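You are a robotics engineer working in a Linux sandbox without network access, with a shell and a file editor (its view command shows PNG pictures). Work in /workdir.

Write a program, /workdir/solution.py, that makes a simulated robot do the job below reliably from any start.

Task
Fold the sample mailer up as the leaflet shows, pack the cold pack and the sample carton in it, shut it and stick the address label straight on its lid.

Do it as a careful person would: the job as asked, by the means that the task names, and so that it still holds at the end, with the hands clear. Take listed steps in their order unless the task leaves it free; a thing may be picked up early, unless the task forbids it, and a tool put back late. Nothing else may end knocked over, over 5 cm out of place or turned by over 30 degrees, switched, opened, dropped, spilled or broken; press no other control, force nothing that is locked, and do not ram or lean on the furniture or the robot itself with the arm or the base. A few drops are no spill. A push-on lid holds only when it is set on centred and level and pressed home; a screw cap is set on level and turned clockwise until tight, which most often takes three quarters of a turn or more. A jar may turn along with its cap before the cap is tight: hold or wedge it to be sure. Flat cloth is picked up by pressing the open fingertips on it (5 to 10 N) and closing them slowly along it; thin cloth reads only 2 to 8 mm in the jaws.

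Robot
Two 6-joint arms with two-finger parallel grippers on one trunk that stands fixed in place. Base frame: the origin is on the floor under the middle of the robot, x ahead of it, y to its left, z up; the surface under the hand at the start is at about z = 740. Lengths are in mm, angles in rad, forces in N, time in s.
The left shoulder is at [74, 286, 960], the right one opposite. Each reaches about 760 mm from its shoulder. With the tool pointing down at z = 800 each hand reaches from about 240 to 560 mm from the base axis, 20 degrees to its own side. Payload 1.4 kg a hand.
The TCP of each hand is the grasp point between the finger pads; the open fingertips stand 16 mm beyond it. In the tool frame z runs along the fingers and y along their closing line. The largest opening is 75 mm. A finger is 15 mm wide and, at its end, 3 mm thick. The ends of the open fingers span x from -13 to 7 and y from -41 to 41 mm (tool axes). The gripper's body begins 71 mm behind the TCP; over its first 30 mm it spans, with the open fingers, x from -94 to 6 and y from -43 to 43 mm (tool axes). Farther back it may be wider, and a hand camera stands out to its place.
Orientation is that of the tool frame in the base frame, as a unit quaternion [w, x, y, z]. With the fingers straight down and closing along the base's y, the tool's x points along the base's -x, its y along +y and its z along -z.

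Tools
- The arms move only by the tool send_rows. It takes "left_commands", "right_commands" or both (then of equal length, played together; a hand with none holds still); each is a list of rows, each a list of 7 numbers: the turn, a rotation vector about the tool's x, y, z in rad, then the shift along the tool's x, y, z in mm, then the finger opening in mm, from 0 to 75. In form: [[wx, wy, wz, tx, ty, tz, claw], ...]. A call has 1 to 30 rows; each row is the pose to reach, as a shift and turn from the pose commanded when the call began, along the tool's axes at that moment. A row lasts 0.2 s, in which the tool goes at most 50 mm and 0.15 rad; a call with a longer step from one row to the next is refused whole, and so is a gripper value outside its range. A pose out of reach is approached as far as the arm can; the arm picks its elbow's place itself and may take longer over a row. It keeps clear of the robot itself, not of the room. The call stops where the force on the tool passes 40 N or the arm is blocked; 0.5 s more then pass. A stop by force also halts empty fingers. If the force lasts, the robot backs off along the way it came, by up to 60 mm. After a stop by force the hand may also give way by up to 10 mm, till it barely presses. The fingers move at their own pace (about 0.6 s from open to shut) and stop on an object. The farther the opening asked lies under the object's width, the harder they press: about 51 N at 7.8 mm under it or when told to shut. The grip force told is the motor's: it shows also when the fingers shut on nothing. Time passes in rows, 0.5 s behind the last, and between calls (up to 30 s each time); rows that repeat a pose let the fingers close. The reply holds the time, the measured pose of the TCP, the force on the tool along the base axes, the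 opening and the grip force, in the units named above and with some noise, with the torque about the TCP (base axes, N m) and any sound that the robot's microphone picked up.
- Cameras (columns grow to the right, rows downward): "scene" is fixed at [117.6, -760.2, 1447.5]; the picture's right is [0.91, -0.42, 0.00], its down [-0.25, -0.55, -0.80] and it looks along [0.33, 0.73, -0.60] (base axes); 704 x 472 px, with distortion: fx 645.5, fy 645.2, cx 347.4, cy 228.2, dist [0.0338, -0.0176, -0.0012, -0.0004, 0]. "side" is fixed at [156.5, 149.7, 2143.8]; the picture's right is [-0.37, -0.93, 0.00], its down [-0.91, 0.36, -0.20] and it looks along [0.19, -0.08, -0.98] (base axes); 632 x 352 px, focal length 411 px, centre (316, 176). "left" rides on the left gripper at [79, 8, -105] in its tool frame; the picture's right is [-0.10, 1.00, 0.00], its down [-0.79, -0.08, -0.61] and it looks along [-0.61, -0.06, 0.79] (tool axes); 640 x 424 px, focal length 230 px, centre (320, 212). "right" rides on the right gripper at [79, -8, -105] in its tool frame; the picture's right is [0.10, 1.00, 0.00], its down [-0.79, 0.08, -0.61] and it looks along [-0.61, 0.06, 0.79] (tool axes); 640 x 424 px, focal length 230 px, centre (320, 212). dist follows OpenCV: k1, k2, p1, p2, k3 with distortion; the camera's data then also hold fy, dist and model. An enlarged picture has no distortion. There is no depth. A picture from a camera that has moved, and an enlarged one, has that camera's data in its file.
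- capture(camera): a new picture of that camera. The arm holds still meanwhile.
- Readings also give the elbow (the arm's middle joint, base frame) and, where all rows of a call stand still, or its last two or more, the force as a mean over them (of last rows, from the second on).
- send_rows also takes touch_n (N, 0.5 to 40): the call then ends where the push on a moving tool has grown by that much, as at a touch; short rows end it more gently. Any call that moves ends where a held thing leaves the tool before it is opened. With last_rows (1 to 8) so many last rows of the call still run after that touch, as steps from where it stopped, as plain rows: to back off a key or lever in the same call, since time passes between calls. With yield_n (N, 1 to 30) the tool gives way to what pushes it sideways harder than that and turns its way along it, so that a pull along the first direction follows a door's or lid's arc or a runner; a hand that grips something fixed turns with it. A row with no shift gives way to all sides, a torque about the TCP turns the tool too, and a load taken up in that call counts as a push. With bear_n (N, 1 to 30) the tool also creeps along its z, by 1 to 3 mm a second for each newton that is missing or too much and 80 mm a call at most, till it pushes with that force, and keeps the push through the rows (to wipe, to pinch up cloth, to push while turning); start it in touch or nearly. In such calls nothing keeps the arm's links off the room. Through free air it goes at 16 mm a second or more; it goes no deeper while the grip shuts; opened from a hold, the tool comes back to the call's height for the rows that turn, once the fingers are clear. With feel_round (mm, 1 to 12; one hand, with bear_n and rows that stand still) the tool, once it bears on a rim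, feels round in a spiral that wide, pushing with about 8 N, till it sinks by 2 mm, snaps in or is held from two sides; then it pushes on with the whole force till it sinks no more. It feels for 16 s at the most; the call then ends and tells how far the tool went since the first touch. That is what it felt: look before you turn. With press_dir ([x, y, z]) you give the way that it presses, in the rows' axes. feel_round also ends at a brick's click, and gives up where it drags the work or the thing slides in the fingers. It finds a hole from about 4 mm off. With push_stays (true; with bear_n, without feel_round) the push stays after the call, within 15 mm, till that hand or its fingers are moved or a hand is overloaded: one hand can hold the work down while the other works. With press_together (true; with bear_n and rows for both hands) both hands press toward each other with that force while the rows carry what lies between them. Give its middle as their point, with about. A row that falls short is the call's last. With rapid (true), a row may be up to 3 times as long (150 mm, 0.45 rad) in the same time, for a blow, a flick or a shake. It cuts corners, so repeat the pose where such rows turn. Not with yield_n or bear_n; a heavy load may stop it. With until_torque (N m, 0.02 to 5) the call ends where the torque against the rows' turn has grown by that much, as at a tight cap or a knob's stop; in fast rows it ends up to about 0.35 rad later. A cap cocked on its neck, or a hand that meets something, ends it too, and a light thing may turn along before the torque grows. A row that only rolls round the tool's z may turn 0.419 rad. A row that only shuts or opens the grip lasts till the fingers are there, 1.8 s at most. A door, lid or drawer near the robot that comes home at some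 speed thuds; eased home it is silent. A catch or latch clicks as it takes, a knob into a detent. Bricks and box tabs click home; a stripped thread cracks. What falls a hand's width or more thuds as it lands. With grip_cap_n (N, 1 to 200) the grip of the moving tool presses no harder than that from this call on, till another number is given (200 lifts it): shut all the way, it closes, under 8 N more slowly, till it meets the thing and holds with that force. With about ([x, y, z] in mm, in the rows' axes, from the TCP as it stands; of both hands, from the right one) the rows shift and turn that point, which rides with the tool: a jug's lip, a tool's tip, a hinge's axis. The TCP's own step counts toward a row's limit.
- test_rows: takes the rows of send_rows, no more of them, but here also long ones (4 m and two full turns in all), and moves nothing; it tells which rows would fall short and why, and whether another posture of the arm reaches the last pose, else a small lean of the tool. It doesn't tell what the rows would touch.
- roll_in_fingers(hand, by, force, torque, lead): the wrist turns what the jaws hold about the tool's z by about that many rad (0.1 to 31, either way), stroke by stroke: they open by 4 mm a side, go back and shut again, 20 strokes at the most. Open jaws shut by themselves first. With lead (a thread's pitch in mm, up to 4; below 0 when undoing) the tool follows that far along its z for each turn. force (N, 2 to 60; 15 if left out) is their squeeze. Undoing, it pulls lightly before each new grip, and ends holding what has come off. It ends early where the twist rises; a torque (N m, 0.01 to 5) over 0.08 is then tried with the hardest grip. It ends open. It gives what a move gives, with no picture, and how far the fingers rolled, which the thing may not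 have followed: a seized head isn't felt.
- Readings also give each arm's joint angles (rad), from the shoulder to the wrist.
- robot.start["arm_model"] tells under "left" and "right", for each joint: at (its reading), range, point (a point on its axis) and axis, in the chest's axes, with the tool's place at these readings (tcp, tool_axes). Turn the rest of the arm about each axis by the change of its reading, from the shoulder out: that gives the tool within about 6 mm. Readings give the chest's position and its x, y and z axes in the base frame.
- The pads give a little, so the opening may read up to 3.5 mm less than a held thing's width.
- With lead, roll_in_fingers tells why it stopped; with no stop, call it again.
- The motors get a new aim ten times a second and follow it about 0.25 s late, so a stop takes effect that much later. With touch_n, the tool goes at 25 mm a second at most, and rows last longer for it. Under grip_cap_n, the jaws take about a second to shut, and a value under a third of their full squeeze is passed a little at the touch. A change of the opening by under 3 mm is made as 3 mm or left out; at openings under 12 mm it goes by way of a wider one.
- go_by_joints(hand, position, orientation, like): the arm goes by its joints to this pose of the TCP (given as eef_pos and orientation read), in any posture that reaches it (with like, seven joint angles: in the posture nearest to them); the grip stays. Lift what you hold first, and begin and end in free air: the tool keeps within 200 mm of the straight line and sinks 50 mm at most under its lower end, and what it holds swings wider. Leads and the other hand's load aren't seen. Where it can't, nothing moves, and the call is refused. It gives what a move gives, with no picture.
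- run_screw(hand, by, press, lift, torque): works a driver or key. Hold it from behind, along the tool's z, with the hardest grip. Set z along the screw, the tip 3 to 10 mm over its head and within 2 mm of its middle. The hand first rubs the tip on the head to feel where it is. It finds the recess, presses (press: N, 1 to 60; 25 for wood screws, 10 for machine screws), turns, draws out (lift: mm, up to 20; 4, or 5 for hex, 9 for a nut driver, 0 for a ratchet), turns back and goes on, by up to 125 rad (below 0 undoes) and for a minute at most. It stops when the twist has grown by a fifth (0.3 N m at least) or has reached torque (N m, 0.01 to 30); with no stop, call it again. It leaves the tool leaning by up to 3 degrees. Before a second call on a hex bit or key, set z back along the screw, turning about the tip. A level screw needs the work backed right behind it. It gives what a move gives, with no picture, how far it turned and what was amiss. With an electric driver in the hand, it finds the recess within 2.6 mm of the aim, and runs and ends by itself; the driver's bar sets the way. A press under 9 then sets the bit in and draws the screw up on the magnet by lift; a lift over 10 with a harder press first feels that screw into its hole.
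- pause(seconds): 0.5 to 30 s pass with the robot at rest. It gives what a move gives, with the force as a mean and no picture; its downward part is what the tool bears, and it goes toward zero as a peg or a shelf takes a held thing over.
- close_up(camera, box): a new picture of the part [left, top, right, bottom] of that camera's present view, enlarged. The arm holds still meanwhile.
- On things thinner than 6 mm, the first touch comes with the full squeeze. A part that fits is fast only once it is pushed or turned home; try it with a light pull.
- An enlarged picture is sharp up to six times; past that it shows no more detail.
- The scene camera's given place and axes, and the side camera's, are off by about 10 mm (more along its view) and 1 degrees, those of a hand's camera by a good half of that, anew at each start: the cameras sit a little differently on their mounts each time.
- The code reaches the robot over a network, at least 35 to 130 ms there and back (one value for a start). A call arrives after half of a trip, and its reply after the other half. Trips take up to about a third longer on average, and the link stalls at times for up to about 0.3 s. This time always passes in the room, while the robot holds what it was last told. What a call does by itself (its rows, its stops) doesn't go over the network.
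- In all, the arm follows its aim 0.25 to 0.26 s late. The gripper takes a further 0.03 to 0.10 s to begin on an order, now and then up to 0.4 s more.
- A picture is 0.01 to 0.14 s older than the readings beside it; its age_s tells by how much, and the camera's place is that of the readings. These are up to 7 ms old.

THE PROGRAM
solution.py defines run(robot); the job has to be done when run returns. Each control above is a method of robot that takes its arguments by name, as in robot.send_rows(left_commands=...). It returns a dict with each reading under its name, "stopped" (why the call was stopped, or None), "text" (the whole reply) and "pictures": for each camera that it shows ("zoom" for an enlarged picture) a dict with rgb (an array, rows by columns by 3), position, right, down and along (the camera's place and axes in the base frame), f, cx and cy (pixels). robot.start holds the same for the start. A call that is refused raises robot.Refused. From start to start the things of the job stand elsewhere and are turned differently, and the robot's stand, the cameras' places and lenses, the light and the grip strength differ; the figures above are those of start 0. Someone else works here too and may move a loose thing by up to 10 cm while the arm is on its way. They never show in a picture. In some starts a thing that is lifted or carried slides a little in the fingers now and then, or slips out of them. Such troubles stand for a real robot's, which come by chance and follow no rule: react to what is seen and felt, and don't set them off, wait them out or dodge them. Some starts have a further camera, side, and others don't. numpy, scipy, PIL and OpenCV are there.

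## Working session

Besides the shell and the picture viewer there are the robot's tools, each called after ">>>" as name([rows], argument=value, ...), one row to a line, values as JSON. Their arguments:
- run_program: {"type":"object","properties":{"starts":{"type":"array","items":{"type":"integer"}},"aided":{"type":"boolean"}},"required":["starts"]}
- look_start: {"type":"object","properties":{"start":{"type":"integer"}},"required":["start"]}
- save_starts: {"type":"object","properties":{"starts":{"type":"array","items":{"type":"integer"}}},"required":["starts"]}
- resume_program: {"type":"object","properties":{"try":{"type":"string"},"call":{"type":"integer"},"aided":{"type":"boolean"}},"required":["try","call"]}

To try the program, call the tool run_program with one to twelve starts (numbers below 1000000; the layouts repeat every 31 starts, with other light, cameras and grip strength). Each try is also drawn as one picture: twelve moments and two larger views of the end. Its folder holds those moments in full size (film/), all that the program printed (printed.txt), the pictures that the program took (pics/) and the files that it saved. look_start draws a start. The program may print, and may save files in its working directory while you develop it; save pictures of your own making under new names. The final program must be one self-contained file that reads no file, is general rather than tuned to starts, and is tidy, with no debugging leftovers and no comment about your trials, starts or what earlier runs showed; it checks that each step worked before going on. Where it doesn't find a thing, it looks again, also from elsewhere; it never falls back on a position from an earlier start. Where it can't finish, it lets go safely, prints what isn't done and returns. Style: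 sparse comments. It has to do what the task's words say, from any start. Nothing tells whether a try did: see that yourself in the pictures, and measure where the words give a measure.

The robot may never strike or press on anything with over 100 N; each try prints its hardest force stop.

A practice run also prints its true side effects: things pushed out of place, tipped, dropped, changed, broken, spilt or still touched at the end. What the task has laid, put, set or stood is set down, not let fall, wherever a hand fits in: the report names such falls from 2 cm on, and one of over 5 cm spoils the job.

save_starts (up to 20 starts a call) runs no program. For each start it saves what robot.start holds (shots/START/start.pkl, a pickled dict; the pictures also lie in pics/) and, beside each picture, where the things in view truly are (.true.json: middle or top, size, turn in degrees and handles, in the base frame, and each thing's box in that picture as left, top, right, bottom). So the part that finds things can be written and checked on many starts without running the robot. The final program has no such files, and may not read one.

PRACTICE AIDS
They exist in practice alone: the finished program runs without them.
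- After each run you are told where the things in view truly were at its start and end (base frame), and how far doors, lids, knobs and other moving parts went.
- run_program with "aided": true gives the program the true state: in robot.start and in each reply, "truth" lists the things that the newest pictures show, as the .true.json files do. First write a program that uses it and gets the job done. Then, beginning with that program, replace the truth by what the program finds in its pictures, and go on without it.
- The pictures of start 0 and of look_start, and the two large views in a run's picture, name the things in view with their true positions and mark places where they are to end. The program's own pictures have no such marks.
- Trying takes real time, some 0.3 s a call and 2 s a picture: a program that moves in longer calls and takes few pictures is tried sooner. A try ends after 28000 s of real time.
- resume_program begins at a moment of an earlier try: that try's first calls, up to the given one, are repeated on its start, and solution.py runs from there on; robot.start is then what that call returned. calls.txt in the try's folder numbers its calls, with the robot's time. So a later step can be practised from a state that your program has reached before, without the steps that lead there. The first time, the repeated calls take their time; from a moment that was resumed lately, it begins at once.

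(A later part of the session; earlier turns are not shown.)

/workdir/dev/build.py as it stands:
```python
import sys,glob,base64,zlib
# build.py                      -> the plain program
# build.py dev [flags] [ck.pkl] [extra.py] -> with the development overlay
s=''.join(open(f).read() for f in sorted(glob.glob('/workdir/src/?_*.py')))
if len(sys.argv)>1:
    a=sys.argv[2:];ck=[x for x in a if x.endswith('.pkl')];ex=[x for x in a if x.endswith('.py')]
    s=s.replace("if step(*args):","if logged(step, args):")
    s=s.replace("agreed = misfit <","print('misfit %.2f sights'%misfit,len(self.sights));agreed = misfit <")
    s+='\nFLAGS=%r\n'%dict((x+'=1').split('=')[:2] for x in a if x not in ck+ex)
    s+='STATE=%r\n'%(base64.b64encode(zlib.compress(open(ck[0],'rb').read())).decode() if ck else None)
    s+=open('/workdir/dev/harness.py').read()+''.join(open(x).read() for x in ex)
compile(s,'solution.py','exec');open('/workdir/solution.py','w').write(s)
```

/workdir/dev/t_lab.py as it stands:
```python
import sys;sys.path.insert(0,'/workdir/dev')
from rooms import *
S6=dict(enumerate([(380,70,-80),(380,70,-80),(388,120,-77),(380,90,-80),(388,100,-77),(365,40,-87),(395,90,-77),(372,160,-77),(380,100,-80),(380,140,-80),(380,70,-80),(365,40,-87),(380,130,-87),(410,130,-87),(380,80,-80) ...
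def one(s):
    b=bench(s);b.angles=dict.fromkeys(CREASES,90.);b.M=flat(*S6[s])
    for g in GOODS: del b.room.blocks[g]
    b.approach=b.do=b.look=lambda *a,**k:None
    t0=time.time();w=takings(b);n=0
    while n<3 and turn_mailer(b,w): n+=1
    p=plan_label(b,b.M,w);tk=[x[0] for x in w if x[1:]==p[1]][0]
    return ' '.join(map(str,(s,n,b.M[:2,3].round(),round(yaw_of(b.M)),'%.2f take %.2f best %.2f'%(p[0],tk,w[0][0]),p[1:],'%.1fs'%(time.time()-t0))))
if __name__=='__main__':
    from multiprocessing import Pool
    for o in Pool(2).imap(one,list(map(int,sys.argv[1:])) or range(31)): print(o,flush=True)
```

```bash
cd /workdir; cat src/k_shut.py src/f_room.py
```

```text
# ---------------------------------------------------------------- shutting the lid

@insisting("the lid could not be gripped")
def hold_lid(b):
    grip = frame("lid", b.angles) @ inv(frame("lid", {"back": 90})) @ tool((-62, 59, 122), 0, 70)
    b.approach("right", 40, backed(grip, 95), to(grip, 12, hold=1))
    b.do("right", [to(claw=0, hold=4)])
    held = b.pinches("right")
    if not held:
        b.let_go("right", 40, 95)
    b.look(["left"], "lid")
    return held


def flap_leg(b, crease, angle):
    """The leg that brings a flap of the lid to this angle with one finger, the other one behind the lid."""
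    model = crease.replace("right", "left")
    angles, gap = {**b.angles, model: angle}, np.interp(angle, (80, 115, 140, 172), (75, 52, 38, 8))
    x, y, tilt, lever = (-48, 278.8, 64, 42) if crease == "tuck" else (-114.7, 174, 70, 38)
    T = tool(spot(model, angles, x, y, 0), np.interp(angle, (40, 140), (20, 0)), tilt)
    T = T @ shift(0, gap / 2 + np.interp(angle, (0, 60, 120), (7, 3, 0)), 0)
    return to(T, 9, frame(model, angles)[:3, 2] * b.moment(crease, angle) / lever * np.interp(angle, (115, 140), (1, 0)), claw=gap)


FLAP_STAGES = (0, 20, 40, 60, 70, 80, 90, 102, 115, 128, 140, 156)


def fold_flap(b, hand, crease):
    """Bends a flap toward the lid and keeps both between the fingers. The left wing is pinched flat, for a firm hold."""
    end = {"tuck": 122, "left wing": 172, "right wing": 155}[crease]
    start = flap_leg(b, crease, min(-28, b.angles[crease] - 20))[0]
    b.approach(hand, 75, backed(start, 50), to(start, 15))
    b.do(hand, [flap_leg(b, crease, k) for k in FLAP_STAGES if k < end - 5], braced=True)
    T, _, push, claw, _ = flap_leg(b, crease, end)
    b.do(hand, [to(T, 5, push - UP, claw if end < 170 else 0, hold=4)])
    b.angles[crease] = end


def release_flap(b, hand, crease):
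    """Lets the flap spring back slowly, so that it keeps its set."""
    end, rest = b.angles[crease], 0.557 * b.angles[crease]
    legs = [flap_leg(b, crease, k) for k in FLAP_STAGES[::-1] if rest - 30 < k < end - 5]
    b.do(hand, [to(T, 6, claw=claw, hold=1) for T, _, _, claw, _ in legs] + [to(backed(legs[-1][0], 55), 20)])
    b.angles[crease] = rest


@insisting("the lid's flaps do not stay in")
def fold_flaps(b):
    """Folds the wings square. The tuck flap is left wider, for its spring is what keeps the lid shut."""
    fresh = b.angles["right wing"] < 35
    if fresh:
        hold_lid(b)
    else:
        fold_flap(b, "right", "right wing")
    if b.angles["tuck"] < 52:
        fold_flap(b, "left", "tuck")
        release_flap(b, "left", "tuck")
        b.look(["left"], "tuck", "lid")
    fold_flap(b, "left", "left wing")
    if fresh:
        b.let_go("right", 40, 95)
        b.look([])
        fold_flap(b, "right", "right wing")
    b.look([])
    for hand in HANDS:
        release_flap(b, hand, hand + " wing")
    b.look(HANDS, "lid", "tuck", "left wing", "right wing")
    return min(b.angles["left wing"], b.angles["right wing"]) > 76 and b.angles["tuck"] > 50


def lower_lid(b):
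    """Lowers the lid with its tuck flap pinched inward, so that this passes behind the front wall."""
    hinge = vec(0, 59, 64.5)

    def normal(angle):
        return frame("lid", {"back": 90, "lid": angle})[:3, 2]

    def on_lid(angle, radius, gap, force, lean=0, more=0):
        T = tool(spot("lid", {"back": 90, "lid": angle}, -22, 122.2 + radius, 0), 0, 14, 0, lean)
        return to(T @ shift(0, -gap / 2, 0), 7, force * normal(angle) + more, claw=gap)

    def astride(angle, tuck, wider=0):
        """One finger on the lid and one on the flap, with the push that the two creases take."""
        angles = {"back": 90, "lid": angle, "tuck": tuck}
        contact = spot("tuck", angles, -22, 271, 0)
        span = spot("lid", angles, -22, 200, 0) - contact
        push = frame("tuck", angles)[:3, 2] * b.moment("tuck", tuck) / 34
        force = (b.moment("lid", angle) - np.cross(contact - hinge, push)[0]) / 77.8
        return on_lid(angle, 77.8, min(75, np.linalg.norm(span) + wider), force, np.degrees(np.arctan2(span[2], span[1])), push)

    def touch():
        _, y, z = tf(b.tip("left"), (0, b.gap("left") / 2, 0)) - hinge
        return np.degrees(np.arctan2(-y, z)), np.hypot(y, z)

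    b.hold("right", tool((-84, -25, 66), 0, 62, 90), 12)
    start = on_lid(min(0, b.angles["lid"]) - 8, 100, 75, 0)[0]
    b.approach("left", 75, backed(start, 50), to(start, 12))
    b.do("left", [on_lid(k, 100, 75, force) for k, force in ((0, 1), *((k, 2.5) for k in range(10, 71, 10)), (55, 1), (35, 0))], braced=True)
    b.bent("lid", 70)
    rest, first = min(80, b.angles["tuck"]), np.clip(b.angles["lid"], 48, 53)
    over, *_, gap, _ = astride(first - 6, rest, 16)
    b.do("left", [to(backed(over, 25), 12, claw=gap), to(over, 7)], free=True)
    b.rig.settle("left")
    b.do("left", [astride(first, rest, 8)], braced=True)
    b.do("left", [astride(first, k) for k in (80, 95, 110, 122)] + [astride(first, 122, -4)[:4] + (3,)], braced=True, grip_cap_n=14)
    if b.gap("left") > 44:
        b.do("left", [to(over, 6, claw=75), to(backed(over, 70), 12)], grip_cap_n=200)
        b.lift_off("right")
        return
    b.do("left", [astride(k, 122, -4) for k in np.linspace(first, 70, 5)[1:]], braced=True)
    (angle, radius), lean = touch(), np.degrees(np.arcsin(b.tip("left")[2, 1]))
    b.do("left", [on_lid(angle, radius, b.gap("left") + 8, 2.2, lean - 8), on_lid(angle + 1, radius, 52, 2.6, 12),
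                  on_lid(angle + 3, radius, 70, 3, 4), on_lid(80, radius, 75, 4, 2)], braced=True, grip_cap_n=200)
    b.lift_off("right")
    b.do("left", [on_lid(90, radius, 75, 6), to(force=-10 * UP, hold=2)])
    b.lift_off("left", 80)
    b.angles.update({"lid": 88, "tuck": 90})


@insisting("the lid does not shut", 5)
def shut_lid(b):
    if b.angles["lid"] < 68:
        lower_lid(b)
        b.look(HANDS, "lid", "tuck")
    if b.angles["lid"] < 68:
        return False
    home = b.hold("left", tool((-10, -42, 66), 0, 14), 16) > -1.5
    b.lift_off("left")
    b.angles.update({"lid": 91 if home else 82, "tuck": 89})
    b.look(HANDS)
    return home


# ---------------------------------------------------------------- the room

class Block:
    """An upright box on the table: its pose, its half sizes, its height."""

    def __init__(self, place, half, height):
        self.place, self.half, self.height = place, vec(*half), height

    def beside(self, P):
        """Level distances of points from it, negative inside."""
        d = abs((P[..., :2] - self.place[:2, 3]) @ self.place[:2, :2]) - self.half
        return np.linalg.norm(np.maximum(d, 0), axis=-1) + np.minimum(d.max(-1), 0)

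    def solid(self):
        return solid(self.place, (*-self.half, -100), (*self.half, self.height))


class Room:
    """What the hands and the blank have to keep clear of."""

    def __init__(self):
        self.blocks = {"feeder": Block(flat(500, -340, 0), (270, 280), 80), "leaflet": Block(flat(800, 0, 0), (160, 500), 260)}
        self.edge, self.overhang, self.under = flat(250, 0, 0), [], None

    def inland(self, P):
        return (P - self.edge[:2, 3]) @ self.edge[:2, 0]

    def solids(self, but=None):
        return TRUNK + self.overhang + [block.solid() for name, block in self.blocks.items() if name != but]


# ---------------------------------------------------------------- pushing the flat blank

CENTRE, SPREAD = vec(0, 58), 150.0
# Seats for a fingertip in the outline: the place, the open side, how far off it a push may point.
SEATS = [((0, -117), -90, 55), ((0, 298), 90, 10)] + [
    ((s * x, y), 90 + s * (side - 90), cone) for s in (-1, 1) for (x, y), side, cone in (
        ((147, -66), -45, 55), ((147, 66), 45, 55), ((103, 126), 20, 80), ((80, 238), 35, 45), ((200, -60), -90, 10),
        ((200, 60), 90, 10), ((226, 0), 0, 10), ((79, 262), 0, 10), ((138, 192), 0, 10), ((70, -127), -90, 10))]
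RIM = edge_points([OUTLINE], 22, 4)[0]


def carried(states, points):
    """Points of the blank for states (x, y, yaw in rad)."""
    c, s = np.cos(states[..., 2:]), np.sin(states[..., 2:])
    return np.stack([states[..., :1] + c * points[..., 0] - s * points[..., 1],
                     states[..., 1:2] + s * points[..., 0] + c * points[..., 1]], -1)


def strokes():
    """Every push: its seat, the seat's open side, and the blank's path in its own frame."""
    seats, sides, paths = [], [], []
    for point, side, cone in SEATS:
        for off in np.linspace(-cone, cone, 3 + 2 * int(cone / 20)):
            f, r = rz(side + 180 + off)[:2, 0], np.subtract(point, CENTRE)
            w = (r[0] * f[1] - r[1] * f[0]) / SPREAD ** 2 + 1e-7
            pole = CENTRE + vec(-f[1], f[0]) / w
            speed = abs(w) * np.linalg.norm(point - pole)
            for length in (10, 20, 35, 60, 100, 160, 240)[:7 if cone > 10 else 5]:
                a = np.linspace(0, 1, 7) * length * w / speed
                turned = carried(np.c_[0 * a, 0 * a, a], pole[None])[:, 0]
                seats.append(point), sides.append(rz(side)[:2, 0]), paths.append(np.c_[pole - turned, a])
    return np.array(seats, float), np.array(sides), np.array(paths)


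def plan_strokes(room, M, goal, depth=5, width=30):
    """First strokes of the best ways found to push the blank from M to goal, the best one first."""
    seats, sides, paths = strokes()
    target = vec(*tf(goal, (*CENTRE, 0))[:2], np.radians(yaw_of(goal)))

    def crowding(states):
        rim = carried(states, RIM)
        total = np.maximum(0, 55 - room.inland(carried(states, CENTRE[None])[..., 0, :])) / 10
        for block in room.blocks.values():
            total = total + np.maximum(0, 14 - block.beside(rim).min(-1)) / (10 if block.height > 40 else 25)
        return total

    def remainder(states):
        away = np.linalg.norm(carried(states, CENTRE[None])[..., 0, :] - target[:2], axis=-1)
        off = np.hypot(away, 150 * wrap(states[..., 2] - target[2], 2 * np.pi))
        return off / 60 + 1.5 * np.clip((off - 6) / 10, 0, 1)

    states, spent, first = vec(*M[:2, 3], np.radians(yaw_of(M)))[None], np.zeros(1), None
    least = np.full(len(paths), np.inf)
    for _ in range(depth):
        ways = np.concatenate([carried(states[:, None], paths[None, ..., :2]), (states[:, None, None, 2] + paths[..., 2])[..., None]], -1)
        tips = np.concatenate([carried(ways[:, :, 0], (seats + 24 * sides)[None, :, None]),
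                               carried(ways[:, :, ::2], seats[None, :, None, None])[..., 0, :]], 2)
        reach = np.min([np.maximum(abs(np.linalg.norm(tips - shoulder(h)[:2], axis=-1) - 380).max(-1), 110) for h in HANDS], 0)
        fit = (reach < 190) & (room.inland(tips).min(-1) > 14) & (tips[..., 0].min(-1) > 228)
        for block in room.blocks.values():
            fit &= block.beside(tips).min(-1) > (50 if block.height > 40 else 24)
        node, stroke = np.nonzero(fit)
        ends = ways[node, stroke, -1]
        cost = spent[node] + 0.6 + (reach[node, stroke] - 110) / 200
        kept = np.argsort(cost + remainder(ends))[:25 * width]
        node, stroke, ends, cost = node[kept], stroke[kept], ends[kept], cost[kept]
        cost += np.maximum(0, crowding(ways[node, stroke, 2::2]).max(-1) - 0.9 * crowding(states)[node])
        origin = stroke if first is None else first[node]
        np.minimum.at(least, origin, cost + remainder(ends))
        order = np.argsort(cost + remainder(ends))
        cells = np.round(ends[order] / (25, 25, 0.15))
        kept = order[np.sort(np.unique(cells, axis=0, return_index=True)[1])[:width]]
        states, spent, first = ends[kept], cost[kept], origin[kept]
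    return [(seats[k], sides[k], paths[k]) for k in np.argsort(least)[:12] if np.isfinite(least[k])]


def reaching(hand, point, roll):
    """A tip pose at a point near the table, leaning outward as far as its distance asks."""
    d = point[:2] - shoulder(hand)[:2]
    return tool(point, np.degrees(np.arctan2(d[1], d[0])), np.clip((np.linalg.norm(d) - 370) / 5, 0, 42), roll)


def stroke_poses(room, M, seat, side, path):
    """The hand that suits a stroke best and its poses: above, down, seated, along. None if neither can."""
    points = [(*(seat + 24 * side), 70), (*(seat + 24 * side), -1)] + [(*p, -1) for p in carried(path, seat[None])[:, 0]]
    options = []
    for hand in HANDS:
        for roll in range(-90, 91, 30):
            poses = [reaching(hand, p, roll) @ shift(3 * abs(roll) / 90, 0, 0) for p in tf(M, points)]
            if inverse(hand, poses[1]) is not None:
                options.append((ease(hand, poses, room.solids(), hull(0)) - abs(roll) / 900 - np.linalg.norm(poses[4][:3, 3] - shoulder(hand)) / 2000, hand, poses))
    return max((o for o in options if o[0] > -0.15), key=lambda o: o[0], default=(0, None, None))[1:]


def overlook(solids, hand, point, height=130):
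    """A pose from which the hand's camera sees the point well, or None where there is no room for one."""
    d = point[:2] - shoulder(hand)[:2]
    options = [(-9, None)]
    for pitch in range(0, 46, 9):
        for turn in (0, -25, 25, -50, 50):
            T = tool((0, 0, 0), np.degrees(np.arctan2(d[1], d[0])) + turn, pitch)
            C = T @ camera_mount(hand)
            gaze = C[:3, 2] - 0.25 * C[:3, 1]
            T[:3, 3] = point + vec(0, 0, height) - (C[:3, 3] - gaze * (height + C[2, 3]) / gaze[2]) * (1, 1, 0)
            if margin(hand, T) > 0.05 and distances(body(hand, inverse(hand, T), hull(60)), solids) > 25:
                options.append((ease(hand, [T], solids, hull(60)) - pitch / 150 - abs(turn) / 200, T))
    return best(options)[1]
```

```bash
cd /workdir; python dev/t_lab.py 2 7 8 20; python dev/build.py dev keep quiet lab; cp -r src tmp/src_107
```

```text
2 1 [421. 144.] -59 1.22 take 0.29 best 0.42 (('right', 90, -90, 9), 90, 24) 4.0s
7 1 [389. 173.] -68 1.18 take 0.27 best 0.27 (('right', 105, -90, 9), 90, 24) 4.0s
8 0 [380. 100.] -80 0.92 take 0.10 best 0.18 (('right', 110, -90, 15), 90, 24) 2.0s
20 1 [398. 122.] -71 0.46 take -0.51 best -0.51 (('right', 125, -90, 27), 180, 25) 4.1s
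```

>>> run_program(starts=[45,48,50,54,55,56,58,61,36,47,34,40], aided=true)

```text
start 45: the program ran to its end; ended at 1350 s after 694 calls; force stops 0; side effects: none; picture: runs/107_start45/film.png
truly, at the start (base frame, mm): sample mailer middle [431.0, -21.0, 741.0], turned -107.0 degrees; cold pack middle [435.0, 339.0, 749.0], turned -26.0 degrees; sample mailer inside top [435.0, -22.0, 743.0], turned -107.0 degrees; sample carton middle [310.0, 442.0, 749.0], turned 87.0 degrees; address label middle [482.0, -318.0, 816.0], turned -96.0 degrees; sample mailer right front ear middle [313.0, -100.0, 741.0], turned to -0.0 degrees (shut 90.0, open 0.0); sample mailer right outer wall middle [395.0, -135.0, 741.0], turned to -0.0 degrees (shut 90.0, open 0.0); sample mailer front wall middle [345.0, 6.0, 741.0], turned to 0.0 degrees (shut 90.0, open 0.0); sample mailer right wall top middle [384.0, -169.0, 741.0], turned to 0.0 degrees (shut 90.0, open 0.0); sample mailer right inner wall middle [374.0, -201.0, 741.0], turned to 0.0 degrees (shut 90.0, open 0.0); sample mailer left front ear middle [379.0, 112.0, 741.0], turned to -0.0 degrees (shut 90.0, open 0.0); sample mailer right back ear middle [483.0, -154.0, 741.0], turned to 0.0 degrees (shut 90.0, open 0.0); sample mailer left inner wall middle [488.0, 159.0, 741.0], turned to 0.0 degrees (shut 90.0, open 0.0); sample mailer left wall top middle [478.0, 127.0, 741.0], turned to 0.0 degrees (shut 90.0, open 0.0); sample mailer back wall middle [518.0, -48.0, 741.0], turned to -0.0 degrees (shut 90.0, open 0.0); sample mailer left outer wall middle [467.0, 93.0, 741.0], turned to -0.0 degrees (shut 90.0, open 0.0)
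truly, at the end (base frame, mm): sample mailer middle [378.0, 99.0, 741.0], turned -78.0 degrees; cold pack middle [389.0, 62.0, 752.0], turned 10.0 degrees; sample mailer inside top [382.0, 100.0, 743.0], turned -78.0 degrees; sample carton middle [374.0, 131.0, 752.0], turned 11.0 degrees; address label middle [384.0, 82.0, 804.0], turned -78.0 degrees; sample mailer left wall top middle [360.0, 182.0, 805.0], turned to 89.3 degrees (shut 90.0, open 0.0); sample mailer left front ear middle [328.0, 175.0, 772.0], turned to 89.5 degrees (shut 90.0, open 0.0); sample mailer left outer wall middle [360.0, 185.0, 773.0], turned to 89.6 degrees (shut 90.0, open 0.0); sample mailer left inner wall middle [361.0, 178.0, 774.0], turned to 90.1 degrees (shut 90.0, open 0.0); sample mailer left back ear middle [392.0, 189.0, 771.0], turned to 89.5 degrees (shut 90.0, open 0.0); sample mailer left lid wing middle [364.0, 169.0, 779.0], turned to 103.2 degrees (shut 90.0, open 0.0); label feeder middle [543.0, -325.0, 777.0], turned -96.0 degrees; sample mailer lid middle [379.0, 99.0, 802.0], turned to 91.2 degrees (shut 90.0, open 0.0); sample mailer front wall middle [320.0, 86.0, 773.0], turned to 89.3 degrees (shut 90.0, open 0.0); sample mailer tuck flap middle [323.0, 87.0, 772.0], turned to 88.4 degrees (shut 90.0, open 0.0)
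truly, parts that move: sample mailer right front ear turns from 90 (shut) to 0 (open) degrees: -0 at the start, -0 to 172 on the way, 89.5 at the end; sample mailer right outer wall turns from 90 (shut) to 0 (open) degrees: -0 at the start, -0 to 90.6 on the way, 89.6 at the end; sample mailer front wall turns from 90 (shut) to 0 (open) degrees: 0 at the start, 0 to 90.2 on the way, 89.3 at the end; sample mailer right wall top turns from 90 (shut) to 0 (open) degrees: 0 at the start, -0.3 to 99.3 on the way, 90 at the end; sample mailer right inner wall turns from 90 (shut) to 0 (open) degrees: 0 at the start, 0 to 111.5 on the way, 89.4 at the end; sample mailer left front ear turns from 90 (shut) to 0 (open) degrees: -0 at the start, -0 to 172 on the way, 89.5 at the end; sample mailer right back ear turns from 90 (shut) to 0 (open) degrees: 0 at the start, -40.5 to 172 on the way, 89.5 at the end; sample mailer left inner wall turns from 90 (shut) to 0 (open) degrees: 0 at the start, 0 to 110.8 on the way, 90.1 at the end
[420] stop in roll_side<roll_sides stopped in row 6 (right hand): the held thing left the tool; the commanded pose is now the measured one
done calls 694 pics 236 1868s

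start 48: the program ran to its end; ended at 1450 s after 776 calls; force stops 0; side effects: none; picture: runs/107_start48/film.png
truly, at the start (base frame, mm): sample mailer middle [529.0, -86.0, 741.0], turned 124.0 degrees; cold pack middle [520.0, 342.0, 749.0], turned 24.0 degrees; sample mailer inside top [526.0, -88.0, 743.0], turned 124.0 degrees; sample carton middle [360.0, 310.0, 749.0], turned 62.0 degrees; address label middle [546.0, -391.0, 816.0], turned -74.0 degrees; sample mailer right lid wing middle [324.0, -102.0, 741.0], turned to 0.0 degrees (shut 90.0, open 0.0); sample mailer lid middle [380.0, -185.0, 741.0], turned to -0.0 degrees (shut 90.0, open 0.0); sample mailer tuck flap middle [309.0, -233.0, 741.0], turned to -0.0 degrees (shut 90.0, open 0.0); sample mailer right inner wall middle [424.0, 71.0, 741.0], turned to 0.0 degrees (shut 90.0, open 0.0); sample mailer right back ear middle [393.0, -43.0, 741.0], turned to 0.0 degrees (shut 90.0, open 0.0); sample mailer back wall middle [454.0, -136.0, 741.0], turned to -0.0 degrees (shut 90.0, open 0.0); sample mailer right wall top middle [443.0, 43.0, 741.0], turned to 0.0 degrees (shut 90.0, open 0.0); sample mailer right outer wall middle [463.0, 14.0, 741.0], turned to -0.0 degrees (shut 90.0, open 0.0); sample mailer left lid wing middle [435.0, -269.0, 741.0], turned to 0.0 degrees (shut 90.0, open 0.0); sample mailer left back ear middle [517.0, -228.0, 741.0], turned to 0.0 degrees (shut 90.0, open 0.0); sample mailer right front ear middle [542.0, 56.0, 741.0], turned to -0.0 degrees (shut 90.0, open 0.0)
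truly, at the end (base frame, mm): sample mailer middle [380.0, 69.0, 741.0], turned -76.0 degrees; cold pack middle [395.0, 34.0, 752.0], turned 14.0 degrees; sample mailer inside top [384.0, 70.0, 743.0], turned -76.0 degrees; sample carton middle [377.0, 98.0, 752.0], turned 13.0 degrees; address label middle [383.0, 51.0, 804.0], turned -74.0 degrees; sample mailer left wall top middle [360.0, 151.0, 805.0], turned to 89.0 degrees (shut 90.0, open 0.0); sample mailer left outer wall middle [359.0, 155.0, 773.0], turned to 89.6 degrees (shut 90.0, open 0.0); sample mailer left front ear middle [328.0, 143.0, 772.0], turned to 89.5 degrees (shut 90.0, open 0.0); sample mailer left inner wall middle [361.0, 148.0, 774.0], turned to 90.3 degrees (shut 90.0, open 0.0); sample mailer left back ear middle [391.0, 159.0, 771.0], turned to 89.5 degrees (shut 90.0, open 0.0); sample mailer left lid wing middle [364.0, 138.0, 779.0], turned to 103.2 degrees (shut 90.0, open 0.0); label feeder middle [603.0, -374.0, 777.0], turned -75.0 degrees
truly, parts that move: sample mailer right lid wing turns from 90 (shut) to 0 (open) degrees: 0 at the start, 0 to 152.9 on the way, 89.1 at the end; sample mailer lid turns from 90 (shut) to 0 (open) degrees: -0 at the start, -0.7 to 91.2 on the way, 91.2 at the end; sample mailer tuck flap turns from 90 (shut) to 0 (open) degrees: -0 at the start, -0.1 to 136.3 on the way, 88.4 at the end; sample mailer right inner wall turns from 90 (shut) to 0 (open) degrees: 0 at the start, 0 to 107.8 on the way, 89.8 at the end; sample mailer right back ear turns from 90 (shut) to 0 (open) degrees: 0 at the start, -39.6 to 172 on the way, 89.5 at the end; sample mailer back wall turns from 90 (shut) to 0 (open) degrees: -0 at the start, -3.4 to 150.8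 on the way, 91.1 at the end; sample mailer right wall top turns from 90 (shut) to 0 (open) degrees: 0 at the start, -0.3 to 99.2 on the way, 89.5 at the end; sample mailer right outer wall turns from 90 (shut) to 0 (open) degrees: -0 at the start, -0 to 90.6 on the way, 89.6 at the end
[329] stop in take_front<raise_walls stopped in row 5 (left hand): the held thing left the tool; the commanded pose is now the measured one
done calls 776 pics 237 1987s

start 50: the program ran to its end; ended at 1409 s after 718 calls; force stops 0; side effects: none; picture: runs/107_start50/film.png
truly, at the start (base frame, mm): sample mailer middle [343.0, -10.0, 741.0], turned -109.0 degrees; cold pack middle [437.0, 291.0, 749.0], turned -127.0 degrees; sample mailer inside top [347.0, -12.0, 743.0], turned -109.0 degrees; sample carton middle [303.0, 308.0, 749.0], turned 133.0 degrees; address label middle [387.0, -308.0, 816.0], turned -122.0 degrees; sample mailer right outer wall middle [304.0, -124.0, 741.0], turned to -0.0 degrees (shut 90.0, open 0.0); sample mailer left inner wall middle [404.0, 169.0, 741.0], turned to 0.0 degrees (shut 90.0, open 0.0); sample mailer right wall top middle [293.0, -157.0, 741.0], turned to 0.0 degrees (shut 90.0, open 0.0); sample mailer left wall top middle [393.0, 136.0, 741.0], turned to 0.0 degrees (shut 90.0, open 0.0); sample mailer left front ear middle [294.0, 123.0, 741.0], turned to -0.0 degrees (shut 90.0, open 0.0); sample mailer left outer wall middle [381.0, 103.0, 741.0], turned to -0.0 degrees (shut 90.0, open 0.0); sample mailer right back ear middle [392.0, -144.0, 741.0], turned to 0.0 degrees (shut 90.0, open 0.0); sample mailer right inner wall middle [282.0, -190.0, 741.0], turned to 0.0 degrees (shut 90.0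, open 0.0); sample mailer right front ear middle [223.0, -87.0, 741.0], turned to -0.0 degrees (shut 90.0, open 0.0); sample mailer back wall middle [429.0, -40.0, 741.0], turned to -0.0 degrees (shut 90.0, open 0.0); sample mailer front wall middle [257.0, 18.0, 741.0], turned to 0.0 degrees (shut 90.0, open 0.0)
truly, at the end (base frame, mm): sample mailer middle [386.0, 110.0, 741.0], turned -78.0 degrees; cold pack middle [400.0, 76.0, 752.0], turned -169.0 degrees; sample mailer inside top [390.0, 110.0, 743.0], turned -78.0 degrees; sample carton middle [388.0, 140.0, 752.0], turned -169.0 degrees; address label middle [390.0, 100.0, 804.0], turned -78.0 degrees; label feeder middle [439.0, -341.0, 777.0], turned -122.0 degrees; sample mailer left wall top middle [369.0, 193.0, 805.0], turned to 89.5 degrees (shut 90.0, open 0.0); sample mailer left front ear middle [336.0, 186.0, 772.0], turned to 89.5 degrees (shut 90.0, open 0.0); sample mailer left outer wall middle [368.0, 196.0, 773.0], turned to 89.6 degrees (shut 90.0, open 0.0); sample mailer left inner wall middle [370.0, 189.0, 774.0], turned to 89.9 degrees (shut 90.0, open 0.0); sample mailer left lid wing middle [372.0, 180.0, 779.0], turned to 103.2 degrees (shut 90.0, open 0.0); sample mailer left back ear middle [400.0, 199.0, 771.0], turned to 89.5 degrees (shut 90.0, open 0.0); sample mailer lid middle [387.0, 110.0, 802.0], turned to 91.5 degrees (shut 90.0, open 0.0); sample mailer front wall middle [328.0, 97.0, 773.0], turned to 89.4 degrees (shut 90.0, open 0.0); sample mailer tuck flap middle [332.0, 98.0, 772.0], turned to 88.1 degrees (shut 90.0, open 0.0); sample mailer back wall middle [444.0, 122.0, 773.0], turned to 90.8 degrees (shut 90.0, open 0.0)
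truly, parts that move: sample mailer right outer wall turns from 90 (shut) to 0 (open) degrees: -0 at the start, -0 to 90.5 on the way, 89.6 at the end; sample mailer left inner wall turns from 90 (shut) to 0 (open) degrees: 0 at the start, 0 to 111.6 on the way, 89.9 at the end; sample mailer right wall top turns from 90 (shut) to 0 (open) degrees: 0 at the start, -0.2 to 99.4 on the way, 89.5 at the end; sample mailer left wall top turns from 90 (shut) to 0 (open) degrees: 0 at the start, 0 to 90.7 on the way, 89.5 at the end; sample mailer left front ear turns from 90 (shut) to 0 (open) degrees: -0 at the start, -0 to 172 on the way, 89.5 at the end; sample mailer left outer wall turns from 90 (shut) to 0 (open) degrees: -0 at the start, -6.6 to 90.6 on the way, 89.6 at the end; sample mailer right back ear turns from 90 (shut) to 0 (open) degrees: 0 at the start, -27.8 to 172 on the way, 89.5 at the end; sample mailer right inner wall turns from 90 (shut) to 0 (open) degrees: 0 at the start, 0 to 108.8 on the way, 89.8 at the end
[433] stop in roll_side<roll_sides stopped in row 6 (right hand): the held thing left the tool; the commanded pose is now the measured one
done calls 718 pics 246 1980s

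start 54: the program ran to its end; ended at 1321 s after 708 calls; force stops 0; side effects: none; picture: runs/107_start54/film.png
truly, at the start (base frame, mm): sample mailer middle [404.0, 9.0, 741.0], turned -26.0 degrees; cold pack middle [599.0, 387.0, 749.0], turned -90.0 degrees; sample mailer inside top [405.0, 13.0, 743.0], turned -26.0 degrees; sample carton middle [439.0, 398.0, 749.0], turned 0.0 degrees; address label middle [414.0, -316.0, 816.0], turned -91.0 degrees; sample mailer left front ear middle [265.0, -23.0, 741.0], turned to -0.0 degrees (shut 90.0, open 0.0); sample mailer front wall middle [365.0, -72.0, 741.0], turned to 0.0 degrees (shut 90.0, open 0.0); sample mailer left outer wall middle [295.0, 61.0, 741.0], turned to -0.0 degrees (shut 90.0, open 0.0); sample mailer left wall top middle [264.0, 76.0, 741.0], turned to -0.0 degrees (shut 90.0, open 0.0); sample mailer left inner wall middle [233.0, 91.0, 741.0], turned to -0.0 degrees (shut 90.0, open 0.0); sample mailer right front ear middle [465.0, -120.0, 741.0], turned to -0.0 degrees (shut 90.0, open 0.0); sample mailer left back ear middle [342.0, 138.0, 741.0], turned to 0.0 degrees (shut 90.0, open 0.0); sample mailer back wall middle [443.0, 91.0, 741.0], turned to -0.0 degrees (shut 90.0, open 0.0); sample mailer right outer wall middle [512.0, -43.0, 741.0], turned to -0.0 degrees (shut 90.0, open 0.0); sample mailer right wall top middle [543.0, -58.0, 741.0], turned to 0.0 degrees (shut 90.0, open 0.0); sample mailer right back ear middle [542.0, 41.0, 741.0], turned to 0.0 degrees (shut 90.0, open 0.0)
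truly, at the end (base frame, mm): sample mailer middle [374.0, 112.0, 741.0], turned -77.0 degrees; cold pack middle [388.0, 78.0, 752.0], turned -168.0 degrees; sample mailer inside top [377.0, 113.0, 743.0], turned -77.0 degrees; sample carton middle [373.0, 142.0, 752.0], turned 12.0 degrees; address label middle [375.0, 103.0, 804.0], turned -79.0 degrees; sample mailer left wall top middle [355.0, 196.0, 805.0], turned to 89.6 degrees (shut 90.0, open 0.0); label feeder middle [475.0, -317.0, 777.0], turned -91.0 degrees; sample mailer left front ear middle [323.0, 188.0, 772.0], turned to 89.5 degrees (shut 90.0, open 0.0); sample mailer left outer wall middle [354.0, 199.0, 773.0], turned to 89.6 degrees (shut 90.0, open 0.0); sample mailer left inner wall middle [356.0, 192.0, 774.0], turned to 89.8 degrees (shut 90.0, open 0.0); sample mailer left lid wing middle [359.0, 183.0, 779.0], turned to 103.2 degrees (shut 90.0, open 0.0); sample mailer left back ear middle [387.0, 202.0, 771.0], turned to 89.5 degrees (shut 90.0, open 0.0); sample mailer lid middle [374.0, 113.0, 802.0], turned to 91.5 degrees (shut 90.0, open 0.0); sample mailer front wall middle [316.0, 100.0, 773.0], turned to 89.4 degrees (shut 90.0, open 0.0); sample mailer tuck flap middle [319.0, 100.0, 772.0], turned to 88.1 degrees (shut 90.0, open 0.0); sample mailer back wall middle [431.0, 125.0, 773.0], turned to 90.8 degrees (shut 90.0, open 0.0)
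truly, parts that move: sample mailer left front ear turns from 90 (shut) to 0 (open) degrees: -0 at the start, -0 to 172 on the way, 89.5 at the end; sample mailer front wall turns from 90 (shut) to 0 (open) degrees: 0 at the start, 0 to 90.8 on the way, 89.4 at the end; sample mailer left outer wall turns from 90 (shut) to 0 (open) degrees: -0 at the start, -6.4 to 90.6 on the way, 89.6 at the end; sample mailer left wall top turns from 90 (shut) to 0 (open) degrees: -0 at the start, -0 to 96.7 on the way, 89.6 at the end; sample mailer left inner wall turns from 90 (shut) to 0 (open) degrees: -0 at the start, -0 to 111.9 on the way, 89.8 at the end; sample mailer right front ear turns from 90 (shut) to 0 (open) degrees: -0 at the start, -0 to 172 on the way, 89.6 at the end; sample mailer left back ear turns from 90 (shut) to 0 (open) degrees: 0 at the start, -29.8 to 172 on the way, 89.5 at the end; sample mailer back wall turns from 90 (shut) to 0 (open) degrees: -0 at the start, -0.9 to 148.6 on the way, 90.8 at the end
[259] stop in take_front<raise_walls stopped in row 5 (left hand): the held thing left the tool; the commanded pose is now the measured one
done calls 708 pics 233 1822s

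start 55: the program ran to its end; ended at 1609 s after 855 calls; force stops 0; side effects: none; picture: runs/107_start55/film.png
truly, at the start (base frame, mm): sample mailer middle [437.0, 61.0, 741.0], turned -51.0 degrees; cold pack middle [443.0, 501.0, 749.0], turned 93.0 degrees; sample mailer inside top [440.0, 63.0, 743.0], turned -51.0 degrees; sample carton middle [307.0, 430.0, 749.0], turned -7.0 degrees; address label middle [475.0, -290.0, 816.0], turned -114.0 degrees; sample mailer front wall middle [367.0, 5.0, 741.0], turned to 0.0 degrees (shut 90.0, open 0.0); sample mailer left inner wall middle [319.0, 209.0, 741.0], turned to 0.0 degrees (shut 90.0, open 0.0); sample mailer left wall top middle [341.0, 182.0, 741.0], turned to 0.0 degrees (shut 90.0, open 0.0); sample mailer left front ear middle [298.0, 92.0, 741.0], turned to -0.0 degrees (shut 90.0, open 0.0); sample mailer left outer wall middle [362.0, 155.0, 741.0], turned to -0.0 degrees (shut 90.0, open 0.0); sample mailer right front ear middle [437.0, -82.0, 741.0], turned to -0.0 degrees (shut 90.0, open 0.0); sample mailer left back ear middle [438.0, 203.0, 741.0], turned to 0.0 degrees (shut 90.0, open 0.0); sample mailer left lid wing middle [515.0, 252.0, 741.0], turned to 0.0 degrees (shut 90.0, open 0.0); sample mailer right outer wall middle [512.0, -33.0, 741.0], turned to -0.0 degrees (shut 90.0, open 0.0); sample mailer right wall top middle [534.0, -60.0, 741.0], turned to 0.0 degrees (shut 90.0, open 0.0); sample mailer back wall middle [508.0, 117.0, 741.0], turned to -0.0 degrees (shut 90.0, open 0.0)
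truly, at the end (base frame, mm): sample mailer middle [392.0, 96.0, 741.0], turned -77.0 degrees; cold pack middle [401.0, 57.0, 752.0], turned 11.0 degrees; sample mailer inside top [396.0, 97.0, 743.0], turned -77.0 degrees; sample carton middle [379.0, 125.0, 752.0], turned 12.0 degrees; address label middle [399.0, 77.0, 804.0], turned -78.0 degrees; sample mailer left wall top middle [373.0, 179.0, 805.0], turned to 89.5 degrees (shut 90.0, open 0.0); sample mailer left outer wall middle [373.0, 182.0, 773.0], turned to 89.6 degrees (shut 90.0, open 0.0); sample mailer left inner wall middle [374.0, 175.0, 774.0], turned to 89.9 degrees (shut 90.0, open 0.0); sample mailer left lid wing middle [377.0, 166.0, 779.0], turned to 103.1 degrees (shut 90.0, open 0.0); label feeder middle [530.0, -315.0, 777.0], turned -114.0 degrees; sample mailer lid middle [392.0, 96.0, 802.0], turned to 91.2 degrees (shut 90.0, open 0.0); sample mailer front wall middle [334.0, 83.0, 773.0], turned to 89.3 degrees (shut 90.0, open 0.0); sample mailer tuck flap middle [337.0, 84.0, 772.0], turned to 88.4 degrees (shut 90.0, open 0.0)
truly, parts that move: sample mailer front wall turns from 90 (shut) to 0 (open) degrees: 0 at the start, 0 to 91.5 on the way, 89.3 at the end; sample mailer left inner wall turns from 90 (shut) to 0 (open) degrees: 0 at the start, 0 to 111.8 on the way, 89.9 at the end; sample mailer left wall top turns from 90 (shut) to 0 (open) degrees: 0 at the start, 0 to 90.8 on the way, 89.5 at the end; sample mailer left front ear turns from 90 (shut) to 0 (open) degrees: -0 at the start, -0 to 172 on the way, 89.5 at the end; sample mailer left outer wall turns from 90 (shut) to 0 (open) degrees: -0 at the start, -5.7 to 90.6 on the way, 89.6 at the end; sample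 mailer right front ear turns from 90 (shut) to 0 (open) degrees: -0 at the start, -0 to 172 on the way, 89.6 at the end; sample mailer left back ear turns from 90 (shut) to 0 (open) degrees: 0 at the start, -32.9 to 172 on the way, 89.5 at the end; sample mailer left lid wing turns from 90 (shut) to 0 (open) degrees: 0 at the start, -0.1 to 172 on the way, 103.1 at the end
[34] failed find_mailer gaps 60.0 60.0 
[553] stop in roll_side<roll_sides stopped in row 6 (right hand): the held thing left the tool; the commanded pose is now the measured one
done calls 855 pics 304 2120s

start 56: the program ran to its end; ended at 1461 s after 744 calls; force stops 0; side effects: none; picture: runs/107_start56/film.png
truly, at the start (base frame, mm): sample mailer middle [394.0, 57.0, 741.0], turned -34.0 degrees; cold pack middle [526.0, 418.0, 749.0], turned -110.0 degrees; sample mailer inside top [396.0, 61.0, 743.0], turned -34.0 degrees; sample carton middle [361.0, 414.0, 749.0], turned -48.0 degrees; address label middle [428.0, -335.0, 816.0], turned -73.0 degrees; sample mailer front wall middle [344.0, -18.0, 741.0], turned to 0.0 degrees (shut 90.0, open 0.0); sample mailer left front ear middle [252.0, 45.0, 741.0], turned to -0.0 degrees (shut 90.0, open 0.0); sample mailer left outer wall middle [294.0, 124.0, 741.0], turned to -0.0 degrees (shut 90.0, open 0.0); sample mailer right front ear middle [437.0, -79.0, 741.0], turned to -0.0 degrees (shut 90.0, open 0.0); sample mailer left wall top middle [265.0, 144.0, 741.0], turned to -0.0 degrees (shut 90.0, open 0.0); sample mailer left inner wall middle [237.0, 163.0, 741.0], turned to -0.0 degrees (shut 90.0, open 0.0); sample mailer left back ear middle [351.0, 193.0, 741.0], turned to 0.0 degrees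 (shut 90.0, open 0.0); sample mailer left lid wing middle [411.0, 263.0, 741.0], turned to 0.0 degrees (shut 90.0, open 0.0); sample mailer right outer wall middle [494.0, -9.0, 741.0], turned to -0.0 degrees (shut 90.0, open 0.0); sample mailer back wall middle [444.0, 133.0, 741.0], turned to -0.0 degrees (shut 90.0, open 0.0); sample mailer right wall top middle [523.0, -29.0, 741.0], turned to 0.0 degrees (shut 90.0, open 0.0)
truly, at the end (base frame, mm): sample mailer middle [385.0, 111.0, 741.0], turned -78.0 degrees; cold pack middle [393.0, 73.0, 752.0], turned -170.0 degrees; sample mailer inside top [389.0, 112.0, 743.0], turned -78.0 degrees; sample carton middle [379.0, 140.0, 752.0], turned 10.0 degrees; address label middle [387.0, 100.0, 804.0], turned -81.0 degrees; sample mailer left wall top middle [368.0, 195.0, 805.0], turned to 89.5 degrees (shut 90.0, open 0.0); label feeder middle [486.0, -317.0, 777.0], turned -73.0 degrees; sample mailer left front ear middle [335.0, 188.0, 772.0], turned to 89.5 degrees (shut 90.0, open 0.0); sample mailer left outer wall middle [367.0, 198.0, 773.0], turned to 89.6 degrees (shut 90.0, open 0.0); sample mailer left inner wall middle [368.0, 191.0, 774.0], turned to 89.8 degrees (shut 90.0, open 0.0); sample mailer left lid wing middle [371.0, 182.0, 779.0], turned to 103.2 degrees (shut 90.0, open 0.0); sample mailer left back ear middle [399.0, 201.0, 771.0], turned to 89.5 degrees (shut 90.0, open 0.0); sample mailer lid middle [386.0, 111.0, 802.0], turned to 91.3 degrees (shut 90.0, open 0.0); sample mailer front wall middle [327.0, 99.0, 773.0], turned to 89.4 degrees (shut 90.0, open 0.0); sample mailer tuck flap middle [330.0, 100.0, 772.0], turned to 88.3 degrees (shut 90.0, open 0.0); sample mailer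 back wall middle [442.0, 123.0, 773.0], turned to 91.0 degrees (shut 90.0, open 0.0)
truly, parts that move: sample mailer front wall turns from 90 (shut) to 0 (open) degrees: 0 at the start, 0 to 90.9 on the way, 89.4 at the end; sample mailer left front ear turns from 90 (shut) to 0 (open) degrees: -0 at the start, -0 to 172 on the way, 89.5 at the end; sample mailer left outer wall turns from 90 (shut) to 0 (open) degrees: -0 at the start, -5.4 to 90.7 on the way, 89.6 at the end; sample mailer right front ear turns from 90 (shut) to 0 (open) degrees: -0 at the start, -0 to 172 on the way, 89.5 at the end; sample mailer left wall top turns from 90 (shut) to 0 (open) degrees: -0 at the start, -0 to 90.8 on the way, 89.5 at the end; sample mailer left inner wall turns from 90 (shut) to 0 (open) degrees: -0 at the start, -0 to 111.6 on the way, 89.8 at the end; sample mailer left back ear turns from 90 (shut) to 0 (open) degrees: 0 at the start, -29.9 to 172 on the way, 89.5 at the end; sample mailer left lid wing turns from 90 (shut) to 0 (open) degrees: 0 at the start, 0 to 172 on the way, 103.2 at the end
[207] stop in take_front<pull_to_site stopped in row 12 (left hand): the held thing left the tool; the commanded pose is now the measured one
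done calls 744 pics 249 2005s

start 58: the program ran to its end; ended at 1382 s after 718 calls; force stops 0; side effects: none; picture: runs/107_start58/film.png
truly, at the start (base frame, mm): sample mailer middle [423.0, 20.0, 741.0], turned -24.0 degrees; cold pack middle [462.0, 459.0, 749.0], turned -80.0 degrees; sample mailer inside top [424.0, 24.0, 743.0], turned -24.0 degrees; sample carton middle [277.0, 340.0, 749.0], turned 11.0 degrees; address label middle [557.0, -226.0, 816.0], turned -106.0 degrees; sample mailer left lid wing middle [403.0, 226.0, 741.0], turned to 0.0 degrees (shut 90.0, open 0.0); sample mailer left back ear middle [356.0, 147.0, 741.0], turned to 0.0 degrees (shut 90.0, open 0.0); sample mailer left wall top middle [281.0, 82.0, 741.0], turned to 0.0 degrees (shut 90.0, open 0.0); sample mailer left inner wall middle [249.0, 96.0, 741.0], turned to 0.0 degrees (shut 90.0, open 0.0); sample mailer left outer wall middle [313.0, 68.0, 741.0], turned to -0.0 degrees (shut 90.0, open 0.0); sample mailer lid middle [494.0, 185.0, 741.0], turned to -0.0 degrees (shut 90.0, open 0.0); sample mailer back wall middle [459.0, 104.0, 741.0], turned to -0.0 degrees (shut 90.0, open 0.0); sample mailer tuck flap middle [528.0, 263.0, 741.0], turned to -0.0 degrees (shut 90.0, open 0.0); sample mailer left front ear middle [285.0, -17.0, 741.0], turned to -0.0 degrees (shut 90.0, open 0.0); sample mailer right lid wing middle [587.0, 146.0, 741.0], turned to 0.0 degrees (shut 90.0, open 0.0); sample mailer right back ear middle [560.0, 58.0, 741.0], turned to 0.0 degrees (shut 90.0, open 0.0)
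truly, at the end (base frame, mm): sample mailer middle [387.0, 117.0, 741.0], turned -75.0 degrees; cold pack middle [398.0, 82.0, 752.0], turned -165.0 degrees; sample mailer inside top [391.0, 118.0, 743.0], turned -75.0 degrees; sample carton middle [377.0, 147.0, 752.0], turned 16.0 degrees; address label middle [391.0, 101.0, 804.0], turned -74.0 degrees; sample mailer left wall top middle [364.0, 199.0, 805.0], turned to 88.9 degrees (shut 90.0, open 0.0); sample mailer left front ear middle [332.0, 190.0, 772.0], turned to 89.5 degrees (shut 90.0, open 0.0); sample mailer left outer wall middle [363.0, 202.0, 773.0], turned to 89.6 degrees (shut 90.0, open 0.0); sample mailer left inner wall middle [365.0, 196.0, 774.0], turned to 90.4 degrees (shut 90.0, open 0.0); sample mailer left back ear middle [395.0, 208.0, 771.0], turned to 89.5 degrees (shut 90.0, open 0.0); sample mailer left lid wing middle [369.0, 186.0, 779.0], turned to 103.2 degrees (shut 90.0, open 0.0); sample mailer lid middle [387.0, 117.0, 802.0], turned to 91.3 degrees (shut 90.0, open 0.0); sample mailer front wall middle [330.0, 101.0, 773.0], turned to 89.4 degrees (shut 90.0, open 0.0); sample mailer tuck flap middle [333.0, 102.0, 772.0], turned to 88.3 degrees (shut 90.0, open 0.0); sample mailer back wall middle [443.0, 133.0, 773.0], turned to 91.0 degrees (shut 90.0, open 0.0)
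truly, parts that move: sample mailer left lid wing turns from 90 (shut) to 0 (open) degrees: 0 at the start, 0 to 172 on the way, 103.2 at the end; sample mailer left back ear turns from 90 (shut) to 0 (open) degrees: 0 at the start, -36.6 to 172 on the way, 89.5 at the end; sample mailer left wall top turns from 90 (shut) to 0 (open) degrees: 0 at the start, 0 to 90.2 on the way, 88.9 at the end; sample mailer left inner wall turns from 90 (shut) to 0 (open) degrees: 0 at the start, 0 to 111.9 on the way, 90.4 at the end; sample mailer left outer wall turns from 90 (shut) to 0 (open) degrees: -0 at the start, -7.5 to 90.7 on the way, 89.6 at the end; sample mailer lid turns from 90 (shut) to 0 (open) degrees: -0 at the start, -4.1 to 91.4 on the way, 91.3 at the end; sample mailer back wall turns from 90 (shut) to 0 (open) degrees: -0 at the start, -2.7 to 150.6 on the way, 91 at the end; sample mailer tuck flap turns from 90 (shut) to 0 (open) degrees: -0 at the start, -0 to 133 on the way, 88.3 at the end
[281] stop in take_front<raise_walls stopped in row 6 (left hand): the held thing left the tool; the commanded pose is now the measured one
done calls 718 pics 236 1900s

start 61: the program ran to its end; ended at 1338 s after 689 calls; force stops 0; side effects: none; picture: runs/107_start61/film.png
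truly, at the start (base frame, mm): sample mailer middle [340.0, 9.0, 741.0], turned -104.0 degrees; cold pack middle [372.0, 285.0, 749.0], turned -145.0 degrees; sample mailer inside top [343.0, 8.0, 743.0], turned -104.0 degrees; sample carton middle [403.0, 529.0, 749.0], turned -74.0 degrees; address label middle [487.0, -287.0, 816.0], turned -110.0 degrees; sample mailer front wall middle [252.0, 31.0, 741.0], turned to 0.0 degrees (shut 90.0, open 0.0); sample mailer right front ear middle [226.0, -77.0, 741.0], turned to -0.0 degrees (shut 90.0, open 0.0); sample mailer left inner wall middle [386.0, 193.0, 741.0], turned to 0.0 degrees (shut 90.0, open 0.0); sample mailer right outer wall middle [310.0, -107.0, 741.0], turned to -0.0 degrees (shut 90.0, open 0.0); sample mailer left front ear middle [280.0, 139.0, 741.0], turned to -0.0 degrees (shut 90.0, open 0.0); sample mailer left wall top middle [378.0, 159.0, 741.0], turned to 0.0 degrees (shut 90.0, open 0.0); sample mailer right wall top middle [302.0, -141.0, 741.0], turned to 0.0 degrees (shut 90.0, open 0.0); sample mailer left outer wall middle [369.0, 125.0, 741.0], turned to -0.0 degrees (shut 90.0, open 0.0); sample mailer right inner wall middle [293.0, -174.0, 741.0], turned to 0.0 degrees (shut 90.0, open 0.0); sample mailer back wall middle [427.0, -13.0, 741.0], turned to -0.0 degrees (shut 90.0, open 0.0); sample mailer right back ear middle [399.0, -121.0, 741.0], turned to 0.0 degrees (shut 90.0, open 0.0)
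truly, at the end (base frame, mm): sample mailer middle [390.0, 103.0, 741.0], turned -76.0 degrees; cold pack middle [403.0, 72.0, 752.0], turned -167.0 degrees; sample mailer inside top [394.0, 104.0, 743.0], turned -76.0 degrees; sample carton middle [389.0, 135.0, 752.0], turned -167.0 degrees; address label middle [399.0, 86.0, 804.0], turned -76.0 degrees; sample mailer left wall top middle [369.0, 186.0, 805.0], turned to 89.2 degrees (shut 90.0, open 0.0); sample mailer left front ear middle [337.0, 178.0, 772.0], turned to 89.5 degrees (shut 90.0, open 0.0); sample mailer left outer wall middle [368.0, 189.0, 773.0], turned to 89.6 degrees (shut 90.0, open 0.0); sample mailer left inner wall middle [370.0, 182.0, 774.0], turned to 90.1 degrees (shut 90.0, open 0.0); sample mailer left back ear middle [400.0, 193.0, 771.0], turned to 89.5 degrees (shut 90.0, open 0.0); sample mailer left lid wing middle [373.0, 173.0, 779.0], turned to 103.2 degrees (shut 90.0, open 0.0); label feeder middle [544.0, -308.0, 777.0], turned -110.0 degrees; sample mailer lid middle [390.0, 103.0, 802.0], turned to 91.3 degrees (shut 90.0, open 0.0); sample mailer front wall middle [332.0, 89.0, 773.0], turned to 89.4 degrees (shut 90.0, open 0.0); sample mailer tuck flap middle [335.0, 89.0, 772.0], turned to 88.3 degrees (shut 90.0, open 0.0)
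truly, parts that move: sample mailer front wall turns from 90 (shut) to 0 (open) degrees: 0 at the start, -0.1 to 91.5 on the way, 89.4 at the end; sample mailer right front ear turns from 90 (shut) to 0 (open) degrees: -0 at the start, -0 to 172 on the way, 89.5 at the end; sample mailer left inner wall turns from 90 (shut) to 0 (open) degrees: 0 at the start, 0 to 111.1 on the way, 90.1 at the end; sample mailer right outer wall turns from 90 (shut) to 0 (open) degrees: -0 at the start, -0 to 90.4 on the way, 89.6 at the end; sample mailer left front ear turns from 90 (shut) to 0 (open) degrees: -0 at the start, -0 to 172 on the way, 89.5 at the end; sample mailer left wall top turns from 90 (shut) to 0 (open) degrees: 0 at the start, 0 to 96.1 on the way, 89.2 at the end; sample mailer right wall top turns from 90 (shut) to 0 (open) degrees: 0 at the start, -0.3 to 99.5 on the way, 89.8 at the end; sample mailer left outer wall turns from 90 (shut) to 0 (open) degrees: -0 at the start, -6.1 to 90.6 on the way, 89.6 at the end
[234] stop in take_front<raise_walls stopped in row 6 (left hand): the held thing left the tool; the commanded pose is now the measured one
done calls 689 pics 234 1809s

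start 36: the program ran to its end; ended at 1363 s after 736 calls; force stops 0; side effects: none; picture: runs/107_start36/film.png
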